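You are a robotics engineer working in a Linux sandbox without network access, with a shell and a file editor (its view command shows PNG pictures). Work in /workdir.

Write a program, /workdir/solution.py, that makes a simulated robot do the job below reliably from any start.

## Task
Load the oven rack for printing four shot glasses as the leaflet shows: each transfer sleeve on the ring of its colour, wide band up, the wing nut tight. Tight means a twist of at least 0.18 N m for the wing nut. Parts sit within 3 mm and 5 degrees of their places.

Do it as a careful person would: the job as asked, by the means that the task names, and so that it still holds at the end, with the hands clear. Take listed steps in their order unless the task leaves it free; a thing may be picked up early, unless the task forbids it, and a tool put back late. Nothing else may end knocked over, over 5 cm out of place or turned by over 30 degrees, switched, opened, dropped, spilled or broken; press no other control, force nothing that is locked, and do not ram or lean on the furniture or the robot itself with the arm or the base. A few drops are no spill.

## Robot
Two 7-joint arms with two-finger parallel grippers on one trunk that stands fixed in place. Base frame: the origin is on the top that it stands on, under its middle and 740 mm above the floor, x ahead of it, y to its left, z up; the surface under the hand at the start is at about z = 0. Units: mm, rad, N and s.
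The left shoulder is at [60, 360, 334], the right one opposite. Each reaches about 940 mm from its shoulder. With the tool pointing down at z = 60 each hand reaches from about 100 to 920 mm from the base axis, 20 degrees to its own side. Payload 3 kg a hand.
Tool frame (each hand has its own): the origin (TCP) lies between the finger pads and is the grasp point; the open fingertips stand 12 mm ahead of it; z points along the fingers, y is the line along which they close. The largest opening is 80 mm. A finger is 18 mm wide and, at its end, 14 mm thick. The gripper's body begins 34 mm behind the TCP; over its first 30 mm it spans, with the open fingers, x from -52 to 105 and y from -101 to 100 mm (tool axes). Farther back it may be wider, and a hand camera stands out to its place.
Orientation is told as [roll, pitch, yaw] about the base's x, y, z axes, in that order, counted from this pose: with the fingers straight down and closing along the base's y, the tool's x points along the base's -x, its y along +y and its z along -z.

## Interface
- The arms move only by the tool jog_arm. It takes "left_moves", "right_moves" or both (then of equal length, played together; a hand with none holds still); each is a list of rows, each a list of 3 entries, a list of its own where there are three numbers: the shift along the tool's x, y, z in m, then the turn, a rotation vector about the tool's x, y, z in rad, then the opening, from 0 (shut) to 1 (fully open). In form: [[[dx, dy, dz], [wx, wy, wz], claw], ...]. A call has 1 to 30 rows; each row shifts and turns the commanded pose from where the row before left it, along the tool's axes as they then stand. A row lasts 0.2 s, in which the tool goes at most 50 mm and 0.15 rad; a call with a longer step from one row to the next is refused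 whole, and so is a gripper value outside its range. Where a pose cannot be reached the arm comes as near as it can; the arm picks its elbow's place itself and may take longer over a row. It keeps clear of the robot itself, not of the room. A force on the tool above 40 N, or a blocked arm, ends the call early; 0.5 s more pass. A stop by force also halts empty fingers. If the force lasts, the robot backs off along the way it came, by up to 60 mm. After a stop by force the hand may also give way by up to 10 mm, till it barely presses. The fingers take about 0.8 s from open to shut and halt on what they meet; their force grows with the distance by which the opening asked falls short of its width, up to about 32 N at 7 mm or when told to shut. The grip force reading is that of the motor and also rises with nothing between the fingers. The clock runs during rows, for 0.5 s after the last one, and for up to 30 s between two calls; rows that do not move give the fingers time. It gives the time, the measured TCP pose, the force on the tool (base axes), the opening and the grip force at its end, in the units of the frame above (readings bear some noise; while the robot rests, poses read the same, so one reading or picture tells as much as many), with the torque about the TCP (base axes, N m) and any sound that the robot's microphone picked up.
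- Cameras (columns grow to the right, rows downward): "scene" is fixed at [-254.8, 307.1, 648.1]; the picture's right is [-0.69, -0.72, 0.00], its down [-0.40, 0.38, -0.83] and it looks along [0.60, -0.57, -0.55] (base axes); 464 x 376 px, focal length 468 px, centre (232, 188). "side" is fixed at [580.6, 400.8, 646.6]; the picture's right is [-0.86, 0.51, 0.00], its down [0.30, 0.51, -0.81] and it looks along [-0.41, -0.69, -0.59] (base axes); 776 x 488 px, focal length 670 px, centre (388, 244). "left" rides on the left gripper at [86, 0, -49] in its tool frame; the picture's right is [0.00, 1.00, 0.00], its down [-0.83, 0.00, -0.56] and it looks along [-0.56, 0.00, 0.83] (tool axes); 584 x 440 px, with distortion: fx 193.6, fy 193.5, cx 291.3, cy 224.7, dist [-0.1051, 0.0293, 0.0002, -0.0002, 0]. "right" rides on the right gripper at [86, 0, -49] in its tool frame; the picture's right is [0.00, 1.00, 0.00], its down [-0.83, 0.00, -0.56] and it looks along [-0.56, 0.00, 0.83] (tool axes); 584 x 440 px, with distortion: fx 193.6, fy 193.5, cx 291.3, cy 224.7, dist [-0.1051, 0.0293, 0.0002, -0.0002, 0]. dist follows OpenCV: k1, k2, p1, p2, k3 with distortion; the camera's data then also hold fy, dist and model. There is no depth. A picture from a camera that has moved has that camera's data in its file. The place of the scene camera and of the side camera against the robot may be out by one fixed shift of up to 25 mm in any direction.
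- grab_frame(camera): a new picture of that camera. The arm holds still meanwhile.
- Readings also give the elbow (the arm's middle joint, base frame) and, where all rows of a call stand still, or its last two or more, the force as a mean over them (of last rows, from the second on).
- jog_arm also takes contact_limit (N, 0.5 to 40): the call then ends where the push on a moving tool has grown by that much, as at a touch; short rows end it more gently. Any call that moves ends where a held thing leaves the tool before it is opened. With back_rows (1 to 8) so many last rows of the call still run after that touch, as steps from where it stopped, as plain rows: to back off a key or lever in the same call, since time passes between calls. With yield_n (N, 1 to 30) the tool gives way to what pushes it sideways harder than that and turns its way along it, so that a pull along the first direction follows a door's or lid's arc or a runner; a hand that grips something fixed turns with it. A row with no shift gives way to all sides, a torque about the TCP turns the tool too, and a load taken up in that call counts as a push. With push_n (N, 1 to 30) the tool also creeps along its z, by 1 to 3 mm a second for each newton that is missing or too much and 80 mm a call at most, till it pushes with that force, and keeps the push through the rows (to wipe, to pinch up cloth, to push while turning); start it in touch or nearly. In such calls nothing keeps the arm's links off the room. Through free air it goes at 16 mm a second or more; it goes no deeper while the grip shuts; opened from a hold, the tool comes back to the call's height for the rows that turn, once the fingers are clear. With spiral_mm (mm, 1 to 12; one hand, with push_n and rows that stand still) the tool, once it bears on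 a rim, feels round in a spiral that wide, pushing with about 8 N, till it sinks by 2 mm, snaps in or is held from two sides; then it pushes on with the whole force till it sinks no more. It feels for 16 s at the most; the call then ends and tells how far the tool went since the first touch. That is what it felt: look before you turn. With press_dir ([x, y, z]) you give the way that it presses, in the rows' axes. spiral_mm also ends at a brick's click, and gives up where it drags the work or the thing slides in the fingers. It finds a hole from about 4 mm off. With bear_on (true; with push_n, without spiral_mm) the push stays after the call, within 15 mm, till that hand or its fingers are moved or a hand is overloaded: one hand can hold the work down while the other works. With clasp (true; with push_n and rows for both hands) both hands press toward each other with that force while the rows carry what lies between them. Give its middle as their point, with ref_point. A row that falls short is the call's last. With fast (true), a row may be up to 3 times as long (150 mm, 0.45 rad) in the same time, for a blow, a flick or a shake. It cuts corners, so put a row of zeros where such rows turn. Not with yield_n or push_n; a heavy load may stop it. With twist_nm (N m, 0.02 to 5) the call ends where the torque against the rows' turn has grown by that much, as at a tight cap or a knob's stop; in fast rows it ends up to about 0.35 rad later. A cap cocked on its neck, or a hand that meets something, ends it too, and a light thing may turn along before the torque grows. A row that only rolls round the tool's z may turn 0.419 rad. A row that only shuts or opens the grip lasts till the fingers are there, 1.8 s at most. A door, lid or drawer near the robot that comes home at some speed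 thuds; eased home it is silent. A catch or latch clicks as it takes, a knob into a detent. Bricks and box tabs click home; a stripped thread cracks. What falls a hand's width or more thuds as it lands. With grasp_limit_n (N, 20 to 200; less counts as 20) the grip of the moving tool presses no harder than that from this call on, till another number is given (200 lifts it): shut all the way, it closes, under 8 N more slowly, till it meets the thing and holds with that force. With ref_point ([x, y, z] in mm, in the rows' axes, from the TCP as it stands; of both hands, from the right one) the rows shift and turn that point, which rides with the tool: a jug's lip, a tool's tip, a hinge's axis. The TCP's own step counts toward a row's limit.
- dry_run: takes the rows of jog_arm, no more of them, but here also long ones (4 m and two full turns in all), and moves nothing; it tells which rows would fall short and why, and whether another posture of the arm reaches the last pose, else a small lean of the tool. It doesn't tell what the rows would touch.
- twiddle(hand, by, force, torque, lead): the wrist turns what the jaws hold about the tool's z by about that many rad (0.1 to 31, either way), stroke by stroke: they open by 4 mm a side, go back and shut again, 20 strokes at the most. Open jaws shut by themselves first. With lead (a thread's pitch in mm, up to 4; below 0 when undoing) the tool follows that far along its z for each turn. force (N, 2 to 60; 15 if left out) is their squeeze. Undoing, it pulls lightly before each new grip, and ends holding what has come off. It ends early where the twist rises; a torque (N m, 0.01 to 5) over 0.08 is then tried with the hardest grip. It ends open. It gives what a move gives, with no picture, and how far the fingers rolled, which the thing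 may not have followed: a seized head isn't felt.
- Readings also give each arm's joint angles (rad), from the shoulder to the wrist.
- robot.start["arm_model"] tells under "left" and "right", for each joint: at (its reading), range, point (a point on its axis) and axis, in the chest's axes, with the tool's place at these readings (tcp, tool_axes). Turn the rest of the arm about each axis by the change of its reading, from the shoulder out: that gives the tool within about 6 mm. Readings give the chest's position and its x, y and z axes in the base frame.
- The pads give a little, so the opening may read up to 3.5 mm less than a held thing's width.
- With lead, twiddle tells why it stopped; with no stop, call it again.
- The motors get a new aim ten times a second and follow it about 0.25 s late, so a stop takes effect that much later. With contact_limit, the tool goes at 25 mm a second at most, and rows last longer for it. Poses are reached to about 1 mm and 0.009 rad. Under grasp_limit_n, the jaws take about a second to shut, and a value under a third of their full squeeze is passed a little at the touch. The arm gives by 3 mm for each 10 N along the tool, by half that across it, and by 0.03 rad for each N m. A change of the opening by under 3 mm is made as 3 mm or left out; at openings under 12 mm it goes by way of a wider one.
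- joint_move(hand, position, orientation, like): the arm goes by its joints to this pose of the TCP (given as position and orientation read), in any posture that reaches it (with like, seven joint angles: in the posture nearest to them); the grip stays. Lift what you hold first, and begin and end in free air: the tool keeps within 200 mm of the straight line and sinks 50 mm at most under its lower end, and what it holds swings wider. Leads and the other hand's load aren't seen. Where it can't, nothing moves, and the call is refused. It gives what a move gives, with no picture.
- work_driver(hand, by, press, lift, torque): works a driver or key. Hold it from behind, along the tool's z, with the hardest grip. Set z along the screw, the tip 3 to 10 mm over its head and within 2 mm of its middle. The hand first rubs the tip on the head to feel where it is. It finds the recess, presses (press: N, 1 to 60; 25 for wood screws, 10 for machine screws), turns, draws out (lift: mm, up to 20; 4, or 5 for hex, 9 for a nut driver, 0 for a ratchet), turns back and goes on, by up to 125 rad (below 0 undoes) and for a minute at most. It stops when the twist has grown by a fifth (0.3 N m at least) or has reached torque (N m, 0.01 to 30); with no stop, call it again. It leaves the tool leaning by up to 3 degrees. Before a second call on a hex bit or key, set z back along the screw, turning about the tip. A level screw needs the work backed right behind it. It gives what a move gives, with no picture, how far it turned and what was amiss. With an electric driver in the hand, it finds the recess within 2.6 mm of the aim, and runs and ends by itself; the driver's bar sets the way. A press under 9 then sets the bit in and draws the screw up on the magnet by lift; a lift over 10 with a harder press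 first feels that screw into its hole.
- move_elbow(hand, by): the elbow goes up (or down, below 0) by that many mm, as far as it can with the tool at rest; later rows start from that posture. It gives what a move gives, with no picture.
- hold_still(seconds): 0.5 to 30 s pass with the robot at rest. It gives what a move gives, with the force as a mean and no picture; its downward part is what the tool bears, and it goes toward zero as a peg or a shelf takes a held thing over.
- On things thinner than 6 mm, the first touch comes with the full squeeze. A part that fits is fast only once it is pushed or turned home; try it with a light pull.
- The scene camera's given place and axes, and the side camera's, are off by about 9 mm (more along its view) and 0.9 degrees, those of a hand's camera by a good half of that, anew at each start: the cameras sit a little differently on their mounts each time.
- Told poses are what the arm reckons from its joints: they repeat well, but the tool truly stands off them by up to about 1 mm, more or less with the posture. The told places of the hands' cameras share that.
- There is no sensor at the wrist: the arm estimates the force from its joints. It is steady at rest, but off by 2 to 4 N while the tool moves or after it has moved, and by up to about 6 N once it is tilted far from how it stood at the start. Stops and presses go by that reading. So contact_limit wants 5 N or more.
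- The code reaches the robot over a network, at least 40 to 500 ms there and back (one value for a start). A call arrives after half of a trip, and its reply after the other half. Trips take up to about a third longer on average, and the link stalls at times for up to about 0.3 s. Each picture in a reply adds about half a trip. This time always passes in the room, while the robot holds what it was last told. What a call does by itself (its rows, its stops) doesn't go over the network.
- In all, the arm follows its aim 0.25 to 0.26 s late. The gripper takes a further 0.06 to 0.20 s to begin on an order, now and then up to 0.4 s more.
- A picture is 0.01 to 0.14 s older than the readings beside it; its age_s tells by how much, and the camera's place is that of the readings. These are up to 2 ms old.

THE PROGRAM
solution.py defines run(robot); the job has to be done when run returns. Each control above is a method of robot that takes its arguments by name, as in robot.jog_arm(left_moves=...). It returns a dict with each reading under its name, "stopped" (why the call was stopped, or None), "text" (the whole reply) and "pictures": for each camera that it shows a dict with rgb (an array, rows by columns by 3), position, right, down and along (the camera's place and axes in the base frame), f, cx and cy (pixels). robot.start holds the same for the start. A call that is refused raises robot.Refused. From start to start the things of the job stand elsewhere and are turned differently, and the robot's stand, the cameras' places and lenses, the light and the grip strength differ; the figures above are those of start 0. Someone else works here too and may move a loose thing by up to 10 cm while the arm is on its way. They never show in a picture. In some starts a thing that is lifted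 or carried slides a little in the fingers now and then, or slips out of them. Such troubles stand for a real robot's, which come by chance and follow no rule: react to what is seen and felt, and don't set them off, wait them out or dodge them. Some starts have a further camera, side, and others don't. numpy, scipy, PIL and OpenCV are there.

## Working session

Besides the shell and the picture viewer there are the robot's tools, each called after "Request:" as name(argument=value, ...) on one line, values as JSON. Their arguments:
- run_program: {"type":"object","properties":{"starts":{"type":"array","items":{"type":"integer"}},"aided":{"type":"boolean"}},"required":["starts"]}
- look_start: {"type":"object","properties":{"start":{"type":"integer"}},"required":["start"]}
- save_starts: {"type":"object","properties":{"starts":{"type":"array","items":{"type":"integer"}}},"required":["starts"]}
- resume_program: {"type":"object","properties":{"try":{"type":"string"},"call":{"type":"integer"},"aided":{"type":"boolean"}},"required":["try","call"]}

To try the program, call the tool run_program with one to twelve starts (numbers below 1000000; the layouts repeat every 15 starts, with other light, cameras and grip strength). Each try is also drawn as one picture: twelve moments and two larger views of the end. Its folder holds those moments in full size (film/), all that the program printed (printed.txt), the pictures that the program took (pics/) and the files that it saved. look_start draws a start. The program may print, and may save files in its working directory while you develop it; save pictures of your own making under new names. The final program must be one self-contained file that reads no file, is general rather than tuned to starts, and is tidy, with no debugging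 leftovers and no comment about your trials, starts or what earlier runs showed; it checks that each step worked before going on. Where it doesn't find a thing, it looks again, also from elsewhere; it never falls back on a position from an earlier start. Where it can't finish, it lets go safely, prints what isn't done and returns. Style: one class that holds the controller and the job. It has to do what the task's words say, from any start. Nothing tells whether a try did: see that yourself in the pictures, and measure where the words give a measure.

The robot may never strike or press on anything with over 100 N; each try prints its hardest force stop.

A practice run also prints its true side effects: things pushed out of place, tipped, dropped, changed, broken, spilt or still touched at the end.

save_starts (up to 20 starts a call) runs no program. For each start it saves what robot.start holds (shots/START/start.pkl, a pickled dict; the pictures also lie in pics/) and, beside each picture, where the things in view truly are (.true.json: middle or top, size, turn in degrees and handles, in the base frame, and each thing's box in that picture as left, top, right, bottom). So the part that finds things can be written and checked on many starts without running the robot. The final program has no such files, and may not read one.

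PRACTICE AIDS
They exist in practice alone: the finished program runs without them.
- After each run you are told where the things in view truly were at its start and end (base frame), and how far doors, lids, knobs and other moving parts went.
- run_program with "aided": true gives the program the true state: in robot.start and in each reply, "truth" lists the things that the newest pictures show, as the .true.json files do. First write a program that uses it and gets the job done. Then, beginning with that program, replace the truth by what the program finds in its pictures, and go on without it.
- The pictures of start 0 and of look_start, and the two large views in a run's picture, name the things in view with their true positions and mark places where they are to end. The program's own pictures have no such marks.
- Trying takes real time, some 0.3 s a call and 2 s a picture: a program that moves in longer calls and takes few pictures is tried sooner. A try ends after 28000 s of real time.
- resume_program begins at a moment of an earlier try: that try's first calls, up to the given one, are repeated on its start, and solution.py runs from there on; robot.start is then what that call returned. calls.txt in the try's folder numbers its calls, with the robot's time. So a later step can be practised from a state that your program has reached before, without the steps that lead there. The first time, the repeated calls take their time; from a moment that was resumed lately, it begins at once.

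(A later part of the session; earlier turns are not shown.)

```bash
cd /workdir && cat src/a_head.py src/b_math.py src/b_see.py
```

```text
"""Loads the oven rack: glasses, transfer sleeves, wraps, hold-down cross, wing nut.

Lengths are in mm, angles in rad, places in the base frame.
"""
from copy import copy
from itertools import product
from types import SimpleNamespace

import cv2
import numpy as np
from scipy.spatial import cKDTree
from scipy.spatial.transform import Rotation

# The right arm. The left one is its mirror image in y, at the same joint angles.
SIDE = {'right': 1., 'left': -1.}
OTHER = {'right': 'left', 'left': 'right'}
SHOULDER = np.array([60., -360., 334.])
UPPER_ARM = np.array([82.5, 0., 316.])
FOREARM = np.array([-82.5, 0., 384.])
WRIST_TO_TCP = np.array([-88., 0., 207.])
JOINT_LOW = np.array([-2.862, -1.728, -2.862, .105, -2.862, -.46, -3.648])
JOINT_HIGH = np.array([2.862, 1.728, 2.862, 3.037, 2.862, 3.124, 2.077])
PARKED = np.array([0., -.6, 0., 2., 0., 2.2, 0.])
AWAY = np.array([.15, -.7, 0., 1.5, 0., 2., 0.])
DOWN = np.diag([-1., 1., -1.])
UP = np.array([0., 0., 1.])

# Each link as runs of balls in its own frame: first ball, last ball (x, y, z, radius), count.
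LINKS = [np.vstack([np.linspace(*run) for run in link]) for link in (
    [((0, 0, -320, 72), (0, 0, -215, 58), 4), ((-80, 0, -300, 75), (-30, 0, -260, 62), 2)],
    [((0, 0, -190, 56), (0, 0, -110, 56), 3), ((0, -20, -75, 56), (0, -72, 0, 57), 4),
     ((0, -40, 0, 56), (0, 0, 0, 56), 2)],
    [((0, 0, 190, 56), (0, 0, 110, 56), 3), ((0, 20, 75, 56), (0, 72, 0, 57), 4)],
    [((0, 0, 235, 56), (82.5, 56, 316, 56), 4)],
    [((0, -56, 0, 56), (0, -10, 0, 56), 2), ((-30, -35, 30, 56), (-82.5, 0, 120, 56), 4)],
    [((0, 0, -240, 56), (0, 20, -195, 50), 2), ((0, 55, -160, 40), (0, 88, -60, 36), 4),
     ((0, 80, 0, 50), (0, 55, 0, 50), 2)],
    [((0, 0, 0, 50), (-88, 0, 0, 50), 4), ((-88, 0, -52, 46), (-88, 0, 25, 46), 3)],
    [((0, 0, -130, 46), (0, -60, -122, 25), 2), ((0, -72, -85, 31), (0, 75, -85, 31), 6),
     ((0, -77, -60, 25), (0, 77, -60, 25), 7), ((-37, 0, -62, 19), (-30, 0, -75, 24), 2),
     ((50, 0, -80, 10), (88, 0, -60, 20), 2)])]
PALM = np.vstack([np.linspace((x, -92, -42, 8.5), (x, 92, -42, 8.5), 13) for x in (-10, 10)]
                 + [np.linspace((-47, -12, -48, 6), (-47, 12, -48, 6), 3)])
FINGER = np.array([(-4, 7, 6, 7), (4, 7, 6, 7), (0, 8, -5, 9), (0, 14, -17, 10), (0, 17, -29, 10)], float)
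MAST = np.vstack([np.linspace((0, 0, 90, 40), (-150, 0, 790, 45), 14), [(0, 0, 30, 60), (55, 0, 105, 40), (-145, 0, 920, 90)]])
# The hand and the arm's stand with the margins by which the robot keeps them apart.
HAND_ZONE = np.vstack([np.linspace((0, -75, -51, 49), (0, 75, -51, 49), 7), np.linspace((0, -47, -6, 39), (0, 47, -6, 39), 3)])
STAND_ZONE = np.vstack([np.linspace((73, -360, 70, 70), (73, -360, 110, 70), 3),
                        np.linspace((60, -360, 180, 51), (60, -360, 334, 51), 6)])
PADS = np.array([0., 0., 5.])
EYE = np.array([86., 0., -49.])
YAWS = np.arange(48) * np.pi / 24
NO_BALLS = np.zeros((0, 4))

# The rack in its own frame.
PLATE, PLATE_HALF, RING_RADIUS, PEG_TOP, ROD_TOP = 8., 85., 36.8, 38., 118.
PEGS = {'blue': (43., 43.), 'green': (43., -43.), 'orange': (-43., 43.), 'pink': (-43., -43.)}
ROD_HOLD, RACK_PLAY = 106., 40.
NUT_SEAT, SNUG, TIGHT, ASKEW = 104., .2, .34, .044

# Seeing: the part of the picture above the gripper's body, the searched area, and chroma by colour.
FRAME = np.array([584., 408.])
AREA, CELL = (-20., 700., -760., 80.), 1.5
TINTS = {'blue': (-.48, .48), 'green': (-.67, -.25), 'orange': (.58, -.42), 'pink': (.72, .38), 'brass': (.25, -.8)}

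# The widths, in pixels, of the rounds of a search for an outline.
SEARCH = (6, 4, 2.5, 1.5, 1.5)

# Heights on a sleeve: its wide band, and its picture, which the wrap covers.
BAND, MOTIF = (64., 68.), (30., 40., 50., 58.)

# Places of the hand camera (x, y, z) with the hand's yaw and pitch in degrees; those for the rack count from it.
HIGH_STATIONS = [(330, -430, 450, 0, 5), (270, -340, 450, 0, 8), (330, -250, 450, 0, 5), (290, -110, 450, 0, 10),
                 (240, -160, 420, 50, 34), (290, -290, 420, 0, 34), (390, -370, 420, 0, 32), (280, -450, 420, -35, 34)]
RACK_STATIONS = [(30, -40, 260, -45, 40), (90, 0, 250, 0, 52), (10, 0, 230, 0, 30), (30, 50, 260, 55, 40)]
SPARE_STATIONS = [(230, -480, 300, 0, 34), (390, -480, 300, 0, 34), (420, -340, 300, 0, 34), (400, -200, 300, 0, 34),
                  (230, -170, 300, 45, 34)]
END_STATIONS = [(150, 210), (190, 310), (-150, 210), (-190, 310)]
# The wrist keeps ahead of this x. Posts stand in for what lies beyond the searched area or has not been looked at yet.
BEHIND = -110.
BEYOND = np.array([(230, 250, 170, 100), (450, 250, 170, 100), (720, 200, 130, 290), (720, 400, 130, 290)], float)
UNSEEN = np.array([(x, y, 50, 110 if x < 600 else 290) for x in range(180, 720, 90) for y in range(-640, 100, 90)], float)


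def sort(height, radius, hold, opening, width, entry, seat, **more):
    """A sort of part. hold: the pads' height on it; entry, release, seat: heights of its foot on the rack."""
    usual = dict(aside=0., squeeze=0., release=seat, fold=len(YAWS), soft=False)
    return SimpleNamespace(height=height, radius=radius, hold=hold, opening=opening, width=width,
                           entry=entry, seat=seat, **{**usual, **more})


SORTS = {
    'glass': sort(80., 19., 70., 54., 37.3, PEG_TOP, PLATE),
    'sleeve': sort(74., 20.5, 66., 56., 41., 88., PLATE, squeeze=39.5, soft=True),
    'wrap': sort(64., 26., 58., 18., 6.3, 88., PLATE, aside=24., release=46., soft=True),
    'cross': sort(16., 13., 16., 40., 25., ROD_TOP, 88., fold=4),
    'nut': sort(22., 9., 13., 34., 17., ROD_TOP, 111., fold=2)}

# Holds, the best first. On a standing part: the tool's pitch against it, in degrees. On a part that lies on its side:
# the pads' share of its height, and that pitch. There a wrap is taken across, not by its wall.
PITCHES = (34, 42, 26, 50, 15, 58, 0, 66, 76, 86, -10, -20)
LYING_HOLDS = ((.8, 68), (.8, 78), (.8, -50), (.8, -56), (.8, 88), (.65, -48), (.6, 80),
               (.5, 105), (.5, -75), (.2, 105), (.2, -90), (.2, 124), (.2, -105))
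# Ways to turn a tipped nut, and to move one in any pose: the tool's yaw against the nut's lean, and its pitch at taking
# and at setting down, in degrees.
RIGHTINGS = [(180, -10, 58), (180, -20, 50), (0, 32, -36), (0, 46, -24), (180, -25, 66), (0, 46, -46), (180, -25, 58),
             (0, 46, -36), (180, 8, 66)]
REMOVALS = [(skew + facing, pitch, pitch) for skew in (0, 15, -15, 90, 75, -75, 30, -30, 60, -60, 45, -45)
            for pitch in (15, 34, 0, 46, -20) for facing in (180, 0)]
ACROSS = dict(aside=0., opening=68., width=36., squeeze=36.)


class Unfinished(Exception):
    """The job cannot go on."""


def turn(axis, angle):
    """Rotation matrices about the x (0), y (1) or z (2) axis."""
    angle = np.asarray(angle, float)
    i, j = (axis + 1) % 3, (axis + 2) % 3
    matrix = np.zeros(angle.shape + (3, 3))
    matrix[..., axis, axis] = 1
    matrix[..., i, i] = matrix[..., j, j] = np.cos(angle)
    matrix[..., j, i] = np.sin(angle)
    matrix[..., i, j] = -np.sin(angle)
    return matrix


def attitude(yaw, pitch):
    """Tool axes that close level; a positive pitch brings the hand camera over the TCP."""
    return turn(2, yaw) @ turn(1, pitch) @ DOWN


def apply(matrix, vector):
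    return (matrix @ np.asarray(vector, float)[..., None])[..., 0]


def inverse(matrix):
    return np.swapaxes(matrix, -1, -2)


def fold(angle, period=2 * np.pi):
    return (angle + period / 2) % period - period / 2


def length(vector):
    return np.linalg.norm(vector, axis=-1)


def link_frames(q):
    """Axes and origin of the right arm's stand, six links and tool."""
    axes = [np.broadcast_to(np.eye(3), q.shape[:-1] + (3, 3))]
    for joint in range(7):
        axes.append(axes[-1] @ turn(2 - joint % 2, q[..., joint]))
    shoulder = np.broadcast_to(SHOULDER, q.shape[:-1] + (3,))
    elbow = shoulder + apply(axes[3], UPPER_ARM)
    wrist = elbow + apply(axes[4], FOREARM)
    tcp = wrist + apply(axes[6], WRIST_TO_TCP)
    return list(zip(axes, [shoulder] * 4 + [elbow, wrist, wrist, tcp]))


def tool_pose(hand, q):
    mirror = np.diag([1, SIDE[hand], 1])
    axes, tcp = link_frames(q)[7]
    return tcp @ mirror, mirror @ axes @ mirror


def slack_of(q):
    return np.minimum(q - JOINT_LOW, JOINT_HIGH - q).min(-1)


def joint_angles(hand, tcp, axes, q7, wrist_branch, shoulder_branch):
    """Closed-form inverse kinematics; also the distance to the nearest joint limit (-1: no solution)."""
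    mirror = np.diag([1, SIDE[hand], 1])
    axes6 = mirror @ axes @ mirror @ turn(2, -q7)
    span = tcp @ mirror - apply(axes6, WRIST_TO_TCP) - SHOULDER
    upper, fore = length(UPPER_ARM), length(FOREARM)
    bend = ((span ** 2).sum(-1) - upper ** 2 - fore ** 2) / (2 * upper * fore)
    q4 = np.arccos(np.clip(bend, -1, 1)) + np.arccos(UPPER_ARM[2] / upper) + np.arccos(FOREARM[2] / fore)
    span4, span6 = apply(turn(1, -q4), UPPER_ARM) + FOREARM, apply(inverse(axes6), span)
    tip = span4[..., 2] / np.hypot(span6[..., 0], span6[..., 2])
    q6 = np.arctan2(-span6[..., 0], span6[..., 2]) + wrist_branch * np.arccos(np.clip(tip, -1, 1))
    q6 = fold(q6 - 1.3) + 1.3
    span5 = apply(turn(1, q6), span6)
    q5 = fold(np.arctan2(span4[..., 1], span4[..., 0]) - np.arctan2(span5[..., 1], span5[..., 0]))
    axes3 = axes6 @ turn(1, -q6) @ turn(2, -q5) @ turn(1, -q4)
    q1 = np.arctan2(shoulder_branch * axes3[..., 1, 2], shoulder_branch * axes3[..., 0, 2])
    q2 = shoulder_branch * np.arccos(np.clip(axes3[..., 2, 2], -1, 1))
    q3 = np.arctan2(shoulder_branch * axes3[..., 2, 1], -shoulder_branch * axes3[..., 2, 0])
    q = np.stack(np.broadcast_arrays(q1, q2, q3, q4, q5, q6, q7), -1)
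    return q, np.where((abs(bend) < 1) & (abs(tip) < 1), slack_of(q), -1)


def glide(hand, q, shift):
    """The postures after a straight shift of the tool, which the robot makes with the least motion of its joints.

    Also their distance on the way to the nearest joint limit or singular posture, where the elbow may swing anywhere
    (-1: out of reach).
    """
    (axes, start), slack = link_frames(q)[7], np.inf
    for share in (.15, .35, .55, .75, .9, 1, 1):
        frames = link_frames(q)
        spin, tcp = axes @ inverse(frames[7][0]), frames[7][1]
        pivots = np.stack([link[..., 2 - joint % 2] for joint, (link, _) in enumerate(frames[1:])], -2)
        rates = np.concatenate([np.cross(pivots, np.stack([tcp - origin for _, origin in frames[1:]], -2)) / 300, pivots], -1)
        miss = np.concatenate([(start + share * shift * (1, SIDE[hand], 1) - tcp) / 300,
                               (spin - inverse(spin))[..., [2, 0, 1], [1, 2, 0]] / 2], -1)
        square = inverse(rates) @ rates + 1e-3 * np.eye(6)
        q = q + (rates @ np.linalg.solve(square, miss[..., None]))[..., 0]
        firmness = 3 * np.sqrt(np.linalg.eigvalsh(square)[..., 0]) - .24
        slack = np.minimum(slack, np.minimum(slack_of(q), np.maximum(firmness, .03)))
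    return q, np.where(length(miss) < .01, slack, -1)


def placed(balls, axes, origin):
    centres = balls[..., :3] @ inverse(axes) + origin[..., None, :]
    return np.concatenate([centres, np.broadcast_to(balls[..., 3:], centres.shape[:-1] + (1,))], -1)


def arm_balls(hand, q):
    return [placed(balls, *frame) * [1, SIDE[hand], 1, 1] for balls, frame in zip(LINKS, link_frames(q))]


def hand_balls(hand, opening):
    finger = FINGER + [0, opening / 2, 0, 0]
    return np.vstack([LINKS[7] * [1, SIDE[hand], 1, 1], PALM, finger, finger * [1, -1, 1, 1]])


def ball_gap(first, second):
    """The least distance between two sets of balls."""
    a, b = first[..., :3], second[..., :3]
    square = (a * a).sum(-1)[..., :, None] + (b * b).sum(-1)[..., None, :] - 2 * a @ inverse(b)
    return (np.sqrt(np.maximum(square, 0)) - first[..., :, None, 3] - second[..., None, :, 3]).min((-1, -2))


def post_gap(balls, posts):
    """The least distance between balls and upright posts (x, y, radius, top)."""
    balls, posts = balls.astype(np.float32), posts.astype(np.float32)
    beside = np.hypot(balls[..., None, 0] - posts[:, 0], balls[..., None, 1] - posts[:, 1]) - posts[:, 2]
    above = balls[..., None, 2] - posts[:, 3]
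    gap = np.hypot(np.maximum(beside, 0), np.maximum(above, 0)) + np.minimum(np.maximum(beside, above), 0)
    return (gap.min(-1, initial=1e3) - balls[..., 3]).min(-1)


def heading(yaw):
    return np.stack([np.cos(yaw), np.sin(yaw), np.zeros_like(yaw)], -1)


def part_balls(name):
    """A part as balls in its own frame, which has its origin at the foot."""
    if name == 'cross':
        return np.array([(0, 0, 6, 14)] + [(*heading(arm * np.pi / 2)[:2] * reach, 1, 9)
                                           for arm in range(4) for reach in (22, 36, 50, 64)])
    if name == 'nut':
        return np.array([(-14, 0, 14, 8), (0, 0, 9, 10), (14, 0, 14, 8)], float)
    height, radius = SORTS[name].height, SORTS[name].radius
    return np.linspace((0, 0, .6 * radius, radius), (0, 0, height - radius, radius), 4)


def balls_of(part):
    return placed(part_balls(part.name), part.axes, part.foot)


def thing(name, foot, yaw=0., lean=0., colour=False, seat=None):
    """A part or the rack. lean: a quarter turn if it lies on its side; seat: the ring or rod that it sits on."""
    return SimpleNamespace(name=name, foot=np.array(foot, float), yaw=yaw, lean=lean, axes=turn(2, yaw) @ turn(1, lean),
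                           colour=colour, seat=seat)


def lying(name, middle, yaw, colour=False):
    """A round part on its side on the table, with its top toward the yaw."""
    sort = SORTS[name]
    return thing(name, np.array([*middle[:2], sort.radius]) - heading(yaw) * sort.height / 2, yaw, np.pi / 2, colour)


def end_for_end(part):
    """A round part in the same place, the other way round."""
    other = copy(part)
    put(other, 2 * middle_of(part) - part.foot, part.axes @ turn(0, np.pi))
    return other


def middle_of(part):
    return part.foot + part.axes[:, 2] * SORTS[part.name].height / 2


def clear_height(part):
    """The height of its foot at which a part has left its place, or its peg or rod."""
    return SORTS[part.name].entry + 8 if part.seat else part.foot[2] + 25


def holds(part):
    """The ways to hold a part, the best first: how it is gripped, at which pitch, and by which wall."""
    sort = SORTS[part.name]
    grips = [(sort, pitch) for pitch in PITCHES]
    if part.lean:
        grips = [(SimpleNamespace(**{**vars(sort), **(ACROSS if sort.aside else {}), 'hold': share * sort.height}), pitch)
                 for share, pitch in LYING_HOLDS]
    return [SimpleNamespace(sort=grip, pitch=np.radians(pitch), side=side, rank=rank)
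            for rank, (grip, pitch) in enumerate(grips) for side in ((1, -1) if grip.aside else (0,))]


def put(item, foot, axes):
    item.foot, item.axes, item.yaw = foot, axes, np.arctan2(-axes[0, 1], axes[1, 1])


def project(view, points):
    """The pixels of points; those behind the camera land far outside the picture."""
    local = (points - view.eye) @ view.axes
    depth = np.maximum(local[..., 2], .01)
    x, y = local[..., 0] / depth, local[..., 1] / depth
    k1, k2, p1, p2, k3 = view.dist
    square = np.minimum(x * x + y * y, 4.5)
    gain = 1 + square * (k1 + square * (k2 + square * k3)) + 2 * (p1 * y.clip(-3, 3) + p2 * x.clip(-3, 3))
    flat = np.stack([x * gain + p2 * square, y * gain + p1 * square], -1)
    return (flat * view.focal + view.centre).clip(-9e3, 9e3)


def sample(image, pixels):
    """The image's values at pixels; zero outside it."""
    grid = pixels.reshape(-1, pixels.shape[-2], 2).astype(np.float32)
    return cv2.remap(image, grid, None, cv2.INTER_LINEAR).reshape(pixels.shape[:-1] + image.shape[2:])


def shadowed(eye, points, balls):
    """Which points lie behind one of the balls."""
    rays, centres = points - eye, balls[:, :3] - eye
    far = length(rays)[..., None]
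    along = np.minimum(rays / far @ centres.T, far)
    return (((centres ** 2).sum(1) - along * (2 * rays / far @ centres.T - along) < balls[:, 3] ** 2) & (along > 0)).any(-1)


def chroma(rgb):
    shade = np.log(rgb + 8)
    return shade[..., [0, 2]] - shade[..., 1:2]


def likeness(tint, name):
    """How near chroma values come to a named colour: 0 to 1."""
    own = np.array(TINTS[name], np.float32)
    along = tint @ own / length(own)
    aside = tint[..., 0] * own[1] / length(own) - tint[..., 1] * own[0] / length(own)
    return np.clip(along / length(own) / .4 - .5, 0, 1) * np.exp(-(aside / (.28 * np.maximum(along, .05))) ** 2 / 2)


def edge_field(rgb, floor):
    """Edge strength (0 to 1) with the doubled angle of its normal, as two channels."""
    shade = np.log(rgb + 20)
    dx, dy = (cv2.Sobel(shade, cv2.CV_32F, axis, 1 - axis, scale=1 / 8) for axis in (0, 1))
    tensor = cv2.GaussianBlur(np.dstack([(dx * dx - dy * dy).sum(2), 2 * (dx * dy).sum(2), (dx * dx + dy * dy).sum(2)]),
                              (0, 0), .8)
    return tensor[..., :2] / (tensor[..., 2:] + floor ** 2)


def circle(radius, z, centre=(0, 0), count=48):
    return heading(np.arange(count) * 2 * np.pi / count) * radius + (*centre, z)


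def slab(corners, normal):
    return np.vstack([np.add(corners, normal), np.subtract(corners, normal)]).astype(float)


def shape(solids, rims=(), bore=None):
    """solids: convex point sets; rims: closed lines on top; bore: the upper and lower rim of a tube."""
    return SimpleNamespace(solids=solids, rims=list(rims), bore=bore)


def tube(inner, outer, height):
    return shape([np.vstack([circle(outer, 0), circle(outer, height)])], [circle(outer, height)],
                 (circle(inner, height), circle(inner, 0)))


BAR = [(x * reach, y * half, 1.5) for reach, half in ((66, 9), (69.5, 7.5), (71, 4)) for x in (-1, 1) for y in (-1, 1)]
WING = [(x, 0, z) for x, z in ((8, 1), (14.8, 5.9), (17.6, 8.7), (19.7, 12.4), (20.7, 16.2), (20.2, 19.5), (18.5, 21.6),
                              (15.9, 22), (12.9, 20.7), (10, 17.9), (7.9, 14.3), (6.9, 10.4))]
BRASS = np.vstack([circle(6.6, 12, count=12), [(side * x, 0, z) for side in (-1, 1) for x, z in
                                               ((11, 8), (11, 15), (14, 10), (14, 18), (17, 12), (17, 19), (18.5, 16))]])
ROUND = ('glass', 'sleeve', 'wrap')
SHAPES = {
    'glass': shape([np.vstack([circle(19, 0), circle(19, 78), circle(17.5, 80)])], [circle(18.5, 79.4)]),
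    'sleeve': tube(19.9, 20.4, 74),
    'wrap': tube(22, 26, 64),
    'cross': shape([slab(BAR, (0, 0, 1.5)), slab(BAR, (0, 0, 1.5))[:, [1, 0, 2]], np.vstack([circle(13, 0), circle(13, 16)])],
                   [circle(13, 16), circle(5, 16)]),
    'nut': shape([np.vstack([circle(9, 0), circle(9, 12.2)]), slab(WING, (0, 1.8, 0)), slab(WING, (0, 1.8, 0)) * (-1, 1, 1)],
                 [circle(9, 12.2), circle(4.3, 12.2)]),
    'rack': shape([], [circle(RING_RADIUS, PLATE, peg) for peg in PEGS.values()])}


def outline(name, eye, spacing):
    """Points along the edges of a shape that show from an eye, and their tangents, in the shape's frame."""
    form = SHAPES[name]
    if name in ROUND and eye[2] < 0:
        mirror, top = np.array([1, 1, -1]), SORTS[name].height * UP
        points, tangents = outline(name, top + eye * mirror, spacing)
        return top + points * mirror, tangents * mirror
    gaze = np.linalg.svd([eye - (0, 0, 20)])[2]

    def flat(points):
        local = (points - eye) @ gaze.T
        return local[:, 1:] / abs(local[:, :1])

    def along(corners):
        closed = np.vstack([corners, corners[:1]])
        run = np.r_[0, np.cumsum(length(np.diff(flat(closed), axis=0)))]
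        at = np.linspace(0, run[-1], max(int(run[-1] / spacing), 8), endpoint=False)
        before, after = (np.stack([np.interp((at + step) % run[-1], run, line) for line in closed.T], 1)
                         for step in (-spacing / 3, spacing / 3))
        return np.hstack([(before + after) / 2, after - before])

    def depth(points, corners):
        """How far inside the corners' outline the points appear."""
        hull = cv2.convexHull(flat(corners).astype(np.float32))[:, 0].astype(float)
        sides = np.roll(hull, -1, 0) - hull
        inward = sides[:, ::-1] * (-1, 1) / (length(sides)[:, None] + 1e-12)
        return (flat(points[:, :3]) @ inward.T - (hull * inward).sum(1)).min(1)

    edges = []
    for solid in form.solids:
        edge = along(solid[cv2.convexHull(flat(solid).astype(np.float32), returnPoints=False)[:, 0]])
        for other in form.solids:
            edge = edge[(depth(edge, other) < -spacing / 4) | (other is solid)]
        edges.append(edge)
    for rim in form.rims if eye[2] > form.rims[0][0, 2] else ():
        edge = along(rim)
        edges.append(edge[depth(edge, form.solids[0]) > spacing] if len(form.solids) == 1 else edge)
    if form.bore and eye[2] > form.bore[0][0, 2]:
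        top, foot = map(along, form.bore)
        edges += [top[depth(top, form.solids[0]) > spacing], foot[depth(foot, form.bore[0]) > spacing]]
    edges = np.vstack(edges)
    return edges[:, :3], edges[:, 3:] / length(edges[:, 3:])[:, None]


def edge_offsets(view, points, tangents, reach):
    """Searches across an outline for edges: their pixels, the normals and the edges' strengths (0 to 1)."""
    pixels = project(view, points)
    ahead = project(view, points + .1 * tangents) - pixels
    ahead /= length(ahead)[:, None] + 1e-9
    normals = ahead[:, ::-1] * (1, -1)
    steps = np.arange(-reach - 1.5, reach + 1.6, .5)
    across = pixels[:, None] + steps[:, None] * normals[:, None]
    profile = np.mean([sample(view.rgb, across + side * ahead[:, None]) for side in (-1.2, 0, 1.2)], 0)
    slope = length((profile[:, 3:] - profile[:, :-3]) / (profile.mean(1, keepdims=True) + 20)) / 1.5
    steps = (steps[3:] + steps[:-3])[1:-1] / 2
    left, middle, right = slope[:, :-2], slope[:, 1:-1], slope[:, 2:]
    merit = np.sqrt(middle) * np.exp(-(steps / reach) ** 2) * (middle >= np.maximum(left, right))
    best = np.arange(len(points)), merit.argmax(1)
    left, middle, right = left[best], middle[best], right[best]
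    offset = steps[best[1]] + np.clip((left - right) / (left - 2 * middle + right - 1e-9) / 4, -.25, .25)
    strength = (merit[best] > 0) * middle ** 4 / (middle ** 4 + (1.3 * view.floor) ** 4)
    return pixels + offset[:, None] * normals, normals, strength


def in_sight(view, points, blockers=NO_BALLS):
    inside = (abs(project(view, points) - FRAME / 2) < FRAME / 2 - 4).all(-1)
    return inside & ~shadowed(view.eye, points, np.vstack([view.robot, view.load, blockers]))


def remount(view, mount):
    """The view from where the camera truly sits: shifted (mm) and turned (0.01 rad) off its told place."""
    eye, axes = view.told
    return SimpleNamespace(**{**vars(view), 'eye': eye + axes @ mount[:3],
                              'axes': axes @ Rotation.from_rotvec(mount[3:] / 100).as_matrix()})


def match(sights, spread, reaches):
    """Fits outlines to the edges in pictures; gives the parameters and the share of the outlines that is borne out.

    sights: (shape, blockers, stage), where stage(parameters) gives a view and the shape's foot and axes.
    spread: how far from zero each parameter is expected. reaches: the search width of each round, in pixels.
    """
    params, steps = np.zeros(len(spread)), np.eye(len(spread)) * .01

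    def misses(at, stage, points, pixels, normals):
        view, foot, axes = stage(at)
        return ((project(view, foot + points @ axes.T) - pixels) * normals).sum(1)

    for reach in reaches:
        miss, slope, strength = [np.zeros(0)], [np.zeros((0, len(spread)))], [np.zeros(0)]
        for name, blockers, stage in sights:
            view, foot, axes = stage(params)
            points, tangents = outline(name, (view.eye - foot) @ axes, .01)
            seen = in_sight(view, foot + points @ axes.T, blockers)
            if seen.sum() > 5:
                *edges, weight = edge_offsets(view, foot + points[seen] @ axes.T, tangents[seen] @ axes.T, reach)
                miss.append(misses(params, stage, points[seen], *edges))
                slope.append(np.stack([misses(params + step, stage, points[seen], *edges) - miss[-1]
                                       for step in steps], 1) / .01)
                strength.append(weight)
        miss, slope, strength = map(np.concatenate, (miss, slope, strength))
        prior, change = .5 / np.square(spread), np.zeros(len(spread))
        for scale in np.geomspace(reach, reach / 4, 6):
            weighted = slope.T * strength / (1 + ((miss + slope @ change) / scale) ** 2) ** 2
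            change = -np.linalg.solve(weighted @ slope + np.diag(prior), weighted @ miss + prior * params)
        params = params + change
    return params, (strength * np.exp(-(miss + slope @ change) ** 2 / .8)).sum() / (len(miss) + 15)


def table_points(z, step=1):
    grid = np.mgrid[AREA[0]:AREA[1]:CELL * step, AREA[2]:AREA[3]:CELL * step]
    return np.stack([*grid, np.full(grid.shape[1:], z)], -1)


def from_above(view, z):
    """The picture laid on the level plane at a height, and how much it counts at each cell."""
    rgb = sample(view.rgb, project(view, table_points(z)))
    coarse = table_points(z, 4) + (1.5 * CELL, 1.5 * CELL, 0)
    weight = in_sight(view, coarse) * (300 / length(coarse - view.eye)).clip(0, 1.4) ** 2
    return rgb, cv2.resize(cv2.erode(weight.astype(np.float32), None), rgb.shape[1::-1])


def blend(layers):
    """The weighted mean of (layer, weight) pairs."""
    return sum(layer * weight[..., None] for layer, weight in layers) / (sum(weight for _, weight in layers) + .05)[..., None]


def edges_from_above(views, z):
    return blend([(edge_field(rgb, .6 * view.floor), weight) for view in views for rgb, weight in [from_above(view, z)]])


def outline_score(field, item):
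    """How well the edges seen from above bear out a thing, when that is shifted from the origin to each cell."""
    points, tangents = (at @ item.axes.T for at in outline(item.name, (UP * 1e3 + 1e-3 - item.foot) @ item.axes, 5e-4))
    kernel, angle = np.zeros((101, 101, 2), np.float32), 2 * np.arctan2(tangents[:, 1], tangents[:, 0])
    cells = np.rint((points + item.foot)[:, :2] / CELL + 50).astype(int)
    np.add.at(kernel, tuple(cells.T), -heading(angle)[:, :2] / len(angle))
    return sum(cv2.filter2D(field[..., k], -1, kernel[..., k]) for k in (0, 1))


def disc(inner, outer):
    reach = int(outer / CELL) + 1
    away = np.hypot(*np.mgrid[-reach:reach + 1, -reach:reach + 1]) * CELL
    kernel = ((away >= inner) & (away < outer)).astype(np.float32)
    return kernel / kernel.sum()


def peaks(score, count, apart):
    """The places (x, y, 0) and cells of the highest scores that lie apart."""
    score, places = score.copy(), table_points(0)
    for _ in range(count):
        cell = np.unravel_index(score.argmax(), score.shape)
        yield places[cell], cell
        score[length(places - places[cell]) < apart] = -9


def stereo(view, others):
    """The points of one picture whose depth the other pictures agree on."""
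    across, down = np.mgrid[-1.6:1.6:.0065, -1.1:1.1:.0065]
    rays = np.stack([across, down, np.ones_like(down)], -1)
    lens = np.linalg.inv([[0, .0065, -1.6], [.0065, 0, -1.1], [0, 0, 1]])

    def detail(source):
        points = source.eye + 150 * rays @ source.axes.T
        shade = sample(np.log(source.rgb.mean(2) + 20), project(source, points))
        seen = cv2.resize(in_sight(source, points[::4, ::4]).astype(np.float32), shade.shape[::-1])
        shade -= cv2.GaussianBlur(shade, (0, 0), 2)
        power = cv2.blur(shade * shade, (7, 7)) + (.25 * source.floor) ** 2
        return np.dstack([shade / np.sqrt(power), cv2.erode(seen, np.ones((7, 7)))]).astype(np.float32)

    own, layers = detail(view), [detail(other) for other in others]
    depths, scores = 1 / np.arange(1 / 800, 1 / 130, 3.5e-5), []
    for depth in depths:
        total = 0
        for other, layer in zip(others, layers):
            onto = other.axes.T @ (view.axes + np.outer(view.eye - other.eye, UP) / depth)
            layer = cv2.warpPerspective(layer, lens @ onto @ np.linalg.inv(lens), own.shape[1::-1],
                                        flags=cv2.INTER_LINEAR | cv2.WARP_INVERSE_MAP)
            total = total + np.dstack([layer[..., 0] * own[..., 0] * layer[..., 1], layer[..., 1]])
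        scores.append(cv2.blur(total[..., 0] / np.maximum(total[..., 1], 2), (7, 7))[::2, ::2])
    scores = np.array(scores)
    best = scores.argmax(0)
    rival = np.where(abs(np.arange(len(depths))[:, None, None] - best) > 3, scores, 0).max(0)
    sure = (scores.max(0) > np.maximum(.5, rival + .18)) & (own[::2, ::2, 1] > .99)
    return view.eye + (rays[::2, ::2][sure] * depths[best[sure], None]) @ view.axes.T
```

```bash
cd /workdir && cat src/c_init.py src/d_move.py
```

```text
class RackLoader:
    """The controller and the job. One hand works at a time."""

    def __init__(self, robot):
        self.robot, self.now = robot, robot.start
        self.hand, self.held = 'right', None
        self.opening = {hand: 80. for hand in SIDE}
        self.mount = {hand: np.zeros(6) for hand in SIDE}
        self.random = np.random.default_rng(0)
        self.rack, self.parts, self.clutter, self.wall = None, [], UNSEEN, -570.
        self.shifted, self.ground, self.mishaps, self.leeway = np.zeros(2), np.zeros((0, 2)), [], 0.

    # ---- readings and plain moves ----

    def reading(self, name):
        return np.array(self.now[f'{self.hand}_{name}'])

    def pose(self):
        return self.reading('position'), Rotation.from_euler('xyz', self.reading('orientation')).as_matrix() @ DOWN

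    def other_arm(self):
        """The resting arm and the camera mast as balls."""
        hand = OTHER[self.hand]
        return np.vstack(arm_balls(hand, np.array(self.now[hand + '_joint angles'])) + [MAST])

    def load(self):
        """The held part as balls in the tool's frame."""
        return balls_of(self.held) if self.held else NO_BALLS

    def jog(self, rows, **options):
        """Plays rows of (shift in mm, turn); False if the call was stopped."""
        claw = min(self.opening[self.hand] / 80, 1.)
        rows = [[(np.asarray(shift) / 1000).tolist(), np.asarray(spin, float).tolist(), claw] for shift, spin in rows]
        self.now = self.robot.jog_arm(**{self.hand + '_moves': rows}, **options)
        return not self.now['stopped']

    def line(self, tcp, axes=None, step=20., **options):
        """Moves the TCP straight to a pose; False if the move was stopped."""
        start, start_axes = self.pose()
        spin = np.zeros(3) if axes is None else Rotation.from_matrix(start_axes.T @ axes).as_rotvec()
        count = int(np.clip(np.ceil(max(length(tcp - start) / step, length(spin) / .12)), 1, 30))
        steps = [start_axes @ Rotation.from_rotvec(spin * row / count).as_matrix() for row in range(count)]
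        return self.jog([((tcp - start) @ at / count, spin / count) for at in steps], **options)

    def roll(self, angle, speed=.39, **options):
        """Rolls the tool about its own axis; gives the angle that it made."""
        before, count = self.reading('joint angles')[6], int(abs(angle) / speed) + 1
        self.jog([(np.zeros(3), UP * angle / count)] * count, **options)
        return SIDE[self.hand] * (self.reading('joint angles')[6] - before)

    def grip(self, opening, **options):
        """Drives the fingers to an opening and returns the width that they reach."""
        self.opening[self.hand] = opening
        self.jog([(np.zeros(3), np.zeros(3))], **options)
        return self.reading('width')

    # ---- planning ----

    def on_rack(self, x, y, z):
        return self.rack.foot + turn(2, self.rack.yaw) @ (x, y, z)

    def posts(self, *left_out):
        """All that stands on the table, as upright posts."""
        if self.rack is None:
            return self.clutter
        posts = [(*self.on_rack(0, 0, 0)[:2], 6, ROD_TOP)]
        posts += [(*self.on_rack(*peg, 0)[:2], 15.5, PEG_TOP) for peg in PEGS.values()]
        posts += [(*self.on_rack(x, y, 0)[:2], 20, PLATE) for x in np.linspace(-68, 68, 7) for y in (-68, 68)]
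        posts += [(*self.on_rack(x, y, 0)[:2], 20, PLATE) for y in np.linspace(-45, 45, 5) for x in (-68, 68)]
        for part in self.parts:
            if not any(part is other for other in left_out):
                balls = balls_of(part)
                posts += [(x, y, radius, z + (radius if z > 2 else 4)) for x, y, z, radius in balls]
        return np.vstack([posts, self.clutter, BEYOND])

    def room_gap(self, balls, posts):
        near = posts[posts[:, 3] > (balls[..., 2] - balls[..., 3]).min() - 40]
        bounds = np.minimum.reduce([AREA[1] + 25 - balls[..., 0], balls[..., 1] - self.wall, balls[..., 2] + 8])
        return np.minimum((bounds - balls[..., 3]).min(-1), post_gap(balls, near)) + self.leeway

    def arm_ease(self, q, posts):
        """How well the links keep off the robot and the room: 1 is ample, 0 touches."""
        links = arm_balls(self.hand, q)
        robot = np.minimum(ball_gap(np.concatenate(links[:3], -2), np.concatenate(links[5:], -2)),
                           ball_gap(np.concatenate(links[3:], -2), self.other_arm()))
        elbow = self.room_gap(np.concatenate(links[2:5], -2), posts)
        forearm = self.room_gap(links[5], posts)
        wrist = np.minimum(self.room_gap(links[6], posts), links[6][..., 0].min(-1) - BEHIND)
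        return np.minimum.reduce([(robot - 12) / 20, (elbow - 25) / 35, (forearm - 14) / 25, (wrist - 6) / 25])

    def postures(self, points, axes, opening, posts, sweep=0.):
        """For each tool attitude, the ease of a stroke through its points, and the posture at the first.

        sweep: a roll about the tool's z that has to be possible at the last point.
        """
        points = points.transpose(1, 0, 2)
        reach = length(posts[:, :2] - points[0, :, :2].mean(0)) - posts[:, 2]
        fine = np.concatenate([points[:1]] + [np.linspace(a, b, 4)[1:] for a, b in zip(points, points[1:])])
        hand_ease = self.room_gap(placed(hand_balls(self.hand, opening), axes, fine), posts[reach < 260]).min(0) / 8
        hand_ease = np.minimum(hand_ease, ball_gap(placed(HAND_ZONE, axes, fine), STAND_ZONE).min(0) / 12 - .2)
        rolls = np.arange(JOINT_LOW[6] + .05, JOINT_HIGH[6], .12)
        branches = [grid.ravel() for grid in np.meshgrid(rolls, [1, -1], [1, -1])]
        q, slack = joint_angles(self.hand, points[0, :, None], axes[:, None], *branches)
        valid = (slack > .02) & (abs(q[..., 0]) < 2.2) & (hand_ease > 0)[:, None]
        which, q, slack = np.nonzero(valid)[0], [q[valid]], slack[valid]
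        for shift in np.diff(points, axis=0):
            after, left = glide(self.hand, q[-1], shift[which])
            q, slack = q + [after], np.where(abs(after - q[-1]).max(-1) < .9, np.minimum(slack, left), -1)
        if sweep:
            q += [q[-1] + SIDE[self.hand] * roll * np.eye(7)[6] for roll in np.linspace(0, sweep, 9)[1:]]
        q, slack = np.array(q), np.minimum(slack, slack_of(q[-1]))
        ease, best = np.full(len(axes), -1.), np.zeros((len(axes), 7))
        for index in np.unique(which[slack > .02]):
            rows = (which == index) & (slack > .02)
            starts, each = q[0, rows], np.minimum(slack[rows] / .15, self.arm_ease(q[:, rows], posts[reach < 400]).min(0))
            each = np.minimum(each, min(hand_ease[index], 1.4)) - .04 * length(starts - self.reading('joint angles'))
            each = np.minimum(each, each * .4 ** sum(length(starts - mishap) < .4 for mishap in self.mishaps))
            ease[index], best[index] = each.max(), starts[each.argmax()]
        return ease, best

    def strokes(self, part, hold, posts):
        """The best way in to a part's place for each tool yaw: its ease, and the posture and the part's foot at the hover."""
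        sort, yaws, pitch = hold.sort, part.yaw + YAWS, hold.pitch
        if part.lean:
            yaws, pitch = np.array([part.yaw + np.pi * (pitch > 0)]), pitch - np.sign(pitch) * part.lean
        top = sort.entry + 30 if part.seat else 165 - sort.hold * np.cos(part.lean)
        heights = (max(105, top), clear_height(part), sort.release if part.seat else part.foot[2])
        axes = attitude(yaws, pitch)
        to_tcp = sort.hold * part.axes[:, 2] + hold.side * sort.aside * axes[..., 1] - apply(axes, PADS)
        around = posts[length(posts[:, :2] - part.foot[:2]) > 8]
        load = placed(part_balls(part.name), part.axes, np.zeros(3))
        ways = [SimpleNamespace(yaw=yaw, pitch=pitch, ease=-9.) for yaw in yaws]
        for out in (40, 0, 80):
            feet = np.tile([[*part.foot[:2], z] for z in heights], (len(yaws), 1, 1))
            feet[:, 0] += out * heading(yaws)
            eases, postures = self.postures(feet + to_tcp[:, None], axes, sort.opening, around)
            gaps = post_gap(placed(load, np.eye(3), np.linspace(feet[:, 1], feet[:, 0], 6)), around)
            eases[gaps.min(0) < np.minimum(gaps[0] - 1, 8)] = -1
            for way, ease, q, hover in zip(ways, eases, postures, feet[:, 0]):
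                if ease > way.ease + .1:
                    way.ease, way.q, way.hover = ease, q, hover
            if sum(way.ease > .8 for way in ways) > len(ways) / 7:
                break
        return ways

    def plan_transfer(self, part, goal, *left_out):
        """One hold that suits both the part's place and the goal, with the ways in to both; or None."""
        posts, best, fits = self.posts(part, *left_out), None, True
        if part.name not in ROUND:
            fits = abs(fold(YAWS[:, None] - YAWS, 2 * np.pi / SORTS[part.name].fold)) < .01
        if part.name == 'nut':
            fits = (abs(fold(YAWS[:, None], np.pi)) < .53) & (fits | bool(goal.seat))
        for hold in holds(part):
            if best and best.worth > .58 - .03 * hold.rank and hold.rank > best.rank:
                break
            picks = self.strokes(part, hold, posts)
            if max(way.ease for way in picks) <= 0:
                continue
            places = self.strokes(goal, hold, posts)
            pick, place = np.meshgrid(*([way.ease for way in ways] for ways in (picks, places)), indexing='ij')
            both = np.where(fits, np.minimum(pick, place) + .05 * (pick + place), -9)
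            i, j = np.unravel_index(both.argmax(), both.shape)
            hold.pick, hold.place, hold.ease = picks[i], places[j], min(pick[i, j], place[i, j])
            hold.worth = hold.ease - .03 * hold.rank
            if hold.ease > 0 and (best is None or hold.worth > best.worth):
                best = hold
        return best

    def plan_rack_shift(self):
        """A nearby free place for the rack at which the arms reach all of it well."""
        loose = [balls_of(part) for part in self.parts if not part.seat]
        discs = np.vstack([balls[:, [0, 1, 3]] for balls in loose] + [self.clutter[:, :3]])
        pegs = np.array([self.on_rack(*peg, 0)[:2] for peg in PEGS.values()]) - self.rack.foot[:2]

        def gaps(xy):
            beyond = abs((discs[:, :2] - xy) @ turn(2, self.rack.yaw)[:2, :2]) - PLATE_HALF
            return length(np.maximum(beyond, 0)) - discs[:, 2]

        def worth(xy):
            left_arm = np.linspace(SHOULDER[:2] * (1, -1), xy, 80)
            return (min(length(xy + pegs - SHOULDER[:2]).min(), 175) + min(length(left_arm - SHOULDER[:2]).min(), 205)
                    - 2 * max(length(xy - left_arm[0]) - 790, 0) - .2 * length(xy - self.rack.foot[:2]))

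        here, least = self.rack.foot[:2], np.minimum(gaps(self.rack.foot[:2]) - .5, 6)
        grid = np.mgrid[-RACK_PLAY:RACK_PLAY + 1:4, -RACK_PLAY:RACK_PLAY + 1:4].reshape(2, -1).T
        places = [xy for xy in here - self.shifted + grid[length(grid) <= RACK_PLAY]
                  if all((gaps(at) > least).all() for at in np.linspace(here, xy, 4))]
        best = max(places + [here], key=worth)
        return best if worth(best) > worth(here) + 6 else None

    def travel_ease(self, q, posts):
        """The ease of the arm, of the hand with its load, of their height and place, and of the hand's tilt."""
        balls = np.vstack([hand_balls(self.hand, self.opening[self.hand]), self.load()])
        tcp, axes = tool_pose(self.hand, q)
        balls = placed(balls, axes, tcp)
        height = (balls[..., 2] - balls[..., 3]).min(-1)
        return np.stack([self.arm_ease(q, posts), self.room_gap(balls, posts) / 25,
                         (height - 70) / 50, (tcp[..., 0] - AREA[0]) / 50, (-axes[..., 2, 2] - .2) * 4], -1)

    def route(self, goal, posts, detour):
        """A few joint-space corners that lead to the goal posture, or None. detour: not the straight way."""
        start = self.reading('joint angles')
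        floors = self.travel_ease(np.array([start, goal]), posts) - .15

        def free(a, b):
            q = np.linspace(a, b, int(length(b - a) / .04) + 2)
            least = np.minimum(*(np.minimum(floor + length(q - end)[:, None], .8) for floor, end in zip(floors, (start, goal))))
            return all((self.travel_ease(q[::step], posts) >= least[::step]).all() for step in (-5, 1))

        if not detour and free(start, goal):
            return [goal]
        trees = [[[start]], [[goal]]]
        for attempt in range(1500):
            grown, met = trees[attempt % 2], trees[1 - attempt % 2]
            aim = start + (goal - start) * self.random.random() + self.random.normal(0, .3 + attempt / 600, 7)
            aim = np.clip(aim, JOINT_LOW + .1, JOINT_HIGH - .1)
            branch = min(grown, key=lambda way: length(way[-1] - aim))
            aim = branch[-1] + (aim - branch[-1]) * min(1, .7 / length(aim - branch[-1]))
            if not free(branch[-1], aim):
                continue
            grown.append(branch + [aim])
            facing = min(met, key=lambda way: length(way[-1] - aim))
            if free(aim, facing[-1]):
                way = (grown[-1] + facing[::-1])[::1 - 2 * (attempt % 2)]
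                corners, at = [], 0
                while at < len(way) - 1:
                    last = len(way) - 1 - (at == 0)
                    at = next(to for to in range(last, at, -1) if to == at + 1 or free(way[at], way[to]))
                    corners.append(way[at])
                return corners
        return None

    def leg(self, goal, depth=0):
        """One short move by the joints, in halves if the robot will not make it whole."""
        tcp, axes = tool_pose(self.hand, goal)
        try:
            self.now = self.robot.joint_move(hand=self.hand, position=tcp.tolist(), like=goal.tolist(),
                                             orientation=Rotation.from_matrix(axes @ DOWN).as_euler('xyz').tolist())
        except self.robot.Refused:
            middle = (self.reading('joint angles') + goal) / 2
            return depth < 2 and self.leg(middle, depth + 1) and self.leg(goal, depth + 1)
        return not self.now['stopped']

    def swing(self, goal):
        """A straight move in joint space, in legs so short that the robot takes no way of its own."""
        start = self.reading('joint angles')
        return all(map(self.leg, np.linspace(start, goal, int(length(goal - start) / 1.2) + 2)[1:]))

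    def travel(self, goal):
        """Takes the arm, with what it holds, to a posture around all that is known; backs off where it is stopped."""
        for attempt in range(4):
            for corner in self.route(goal, self.posts(), detour=attempt > 0) or ():
                before, last_corner = self.now, self.reading('joint angles')
                if self.swing(corner):
                    if (corner == goal).all():
                        return True
                elif self.now is before or not self.now['stopped']:
                    break
                else:
                    self.swing(last_corner)
                    return False
        return False
```

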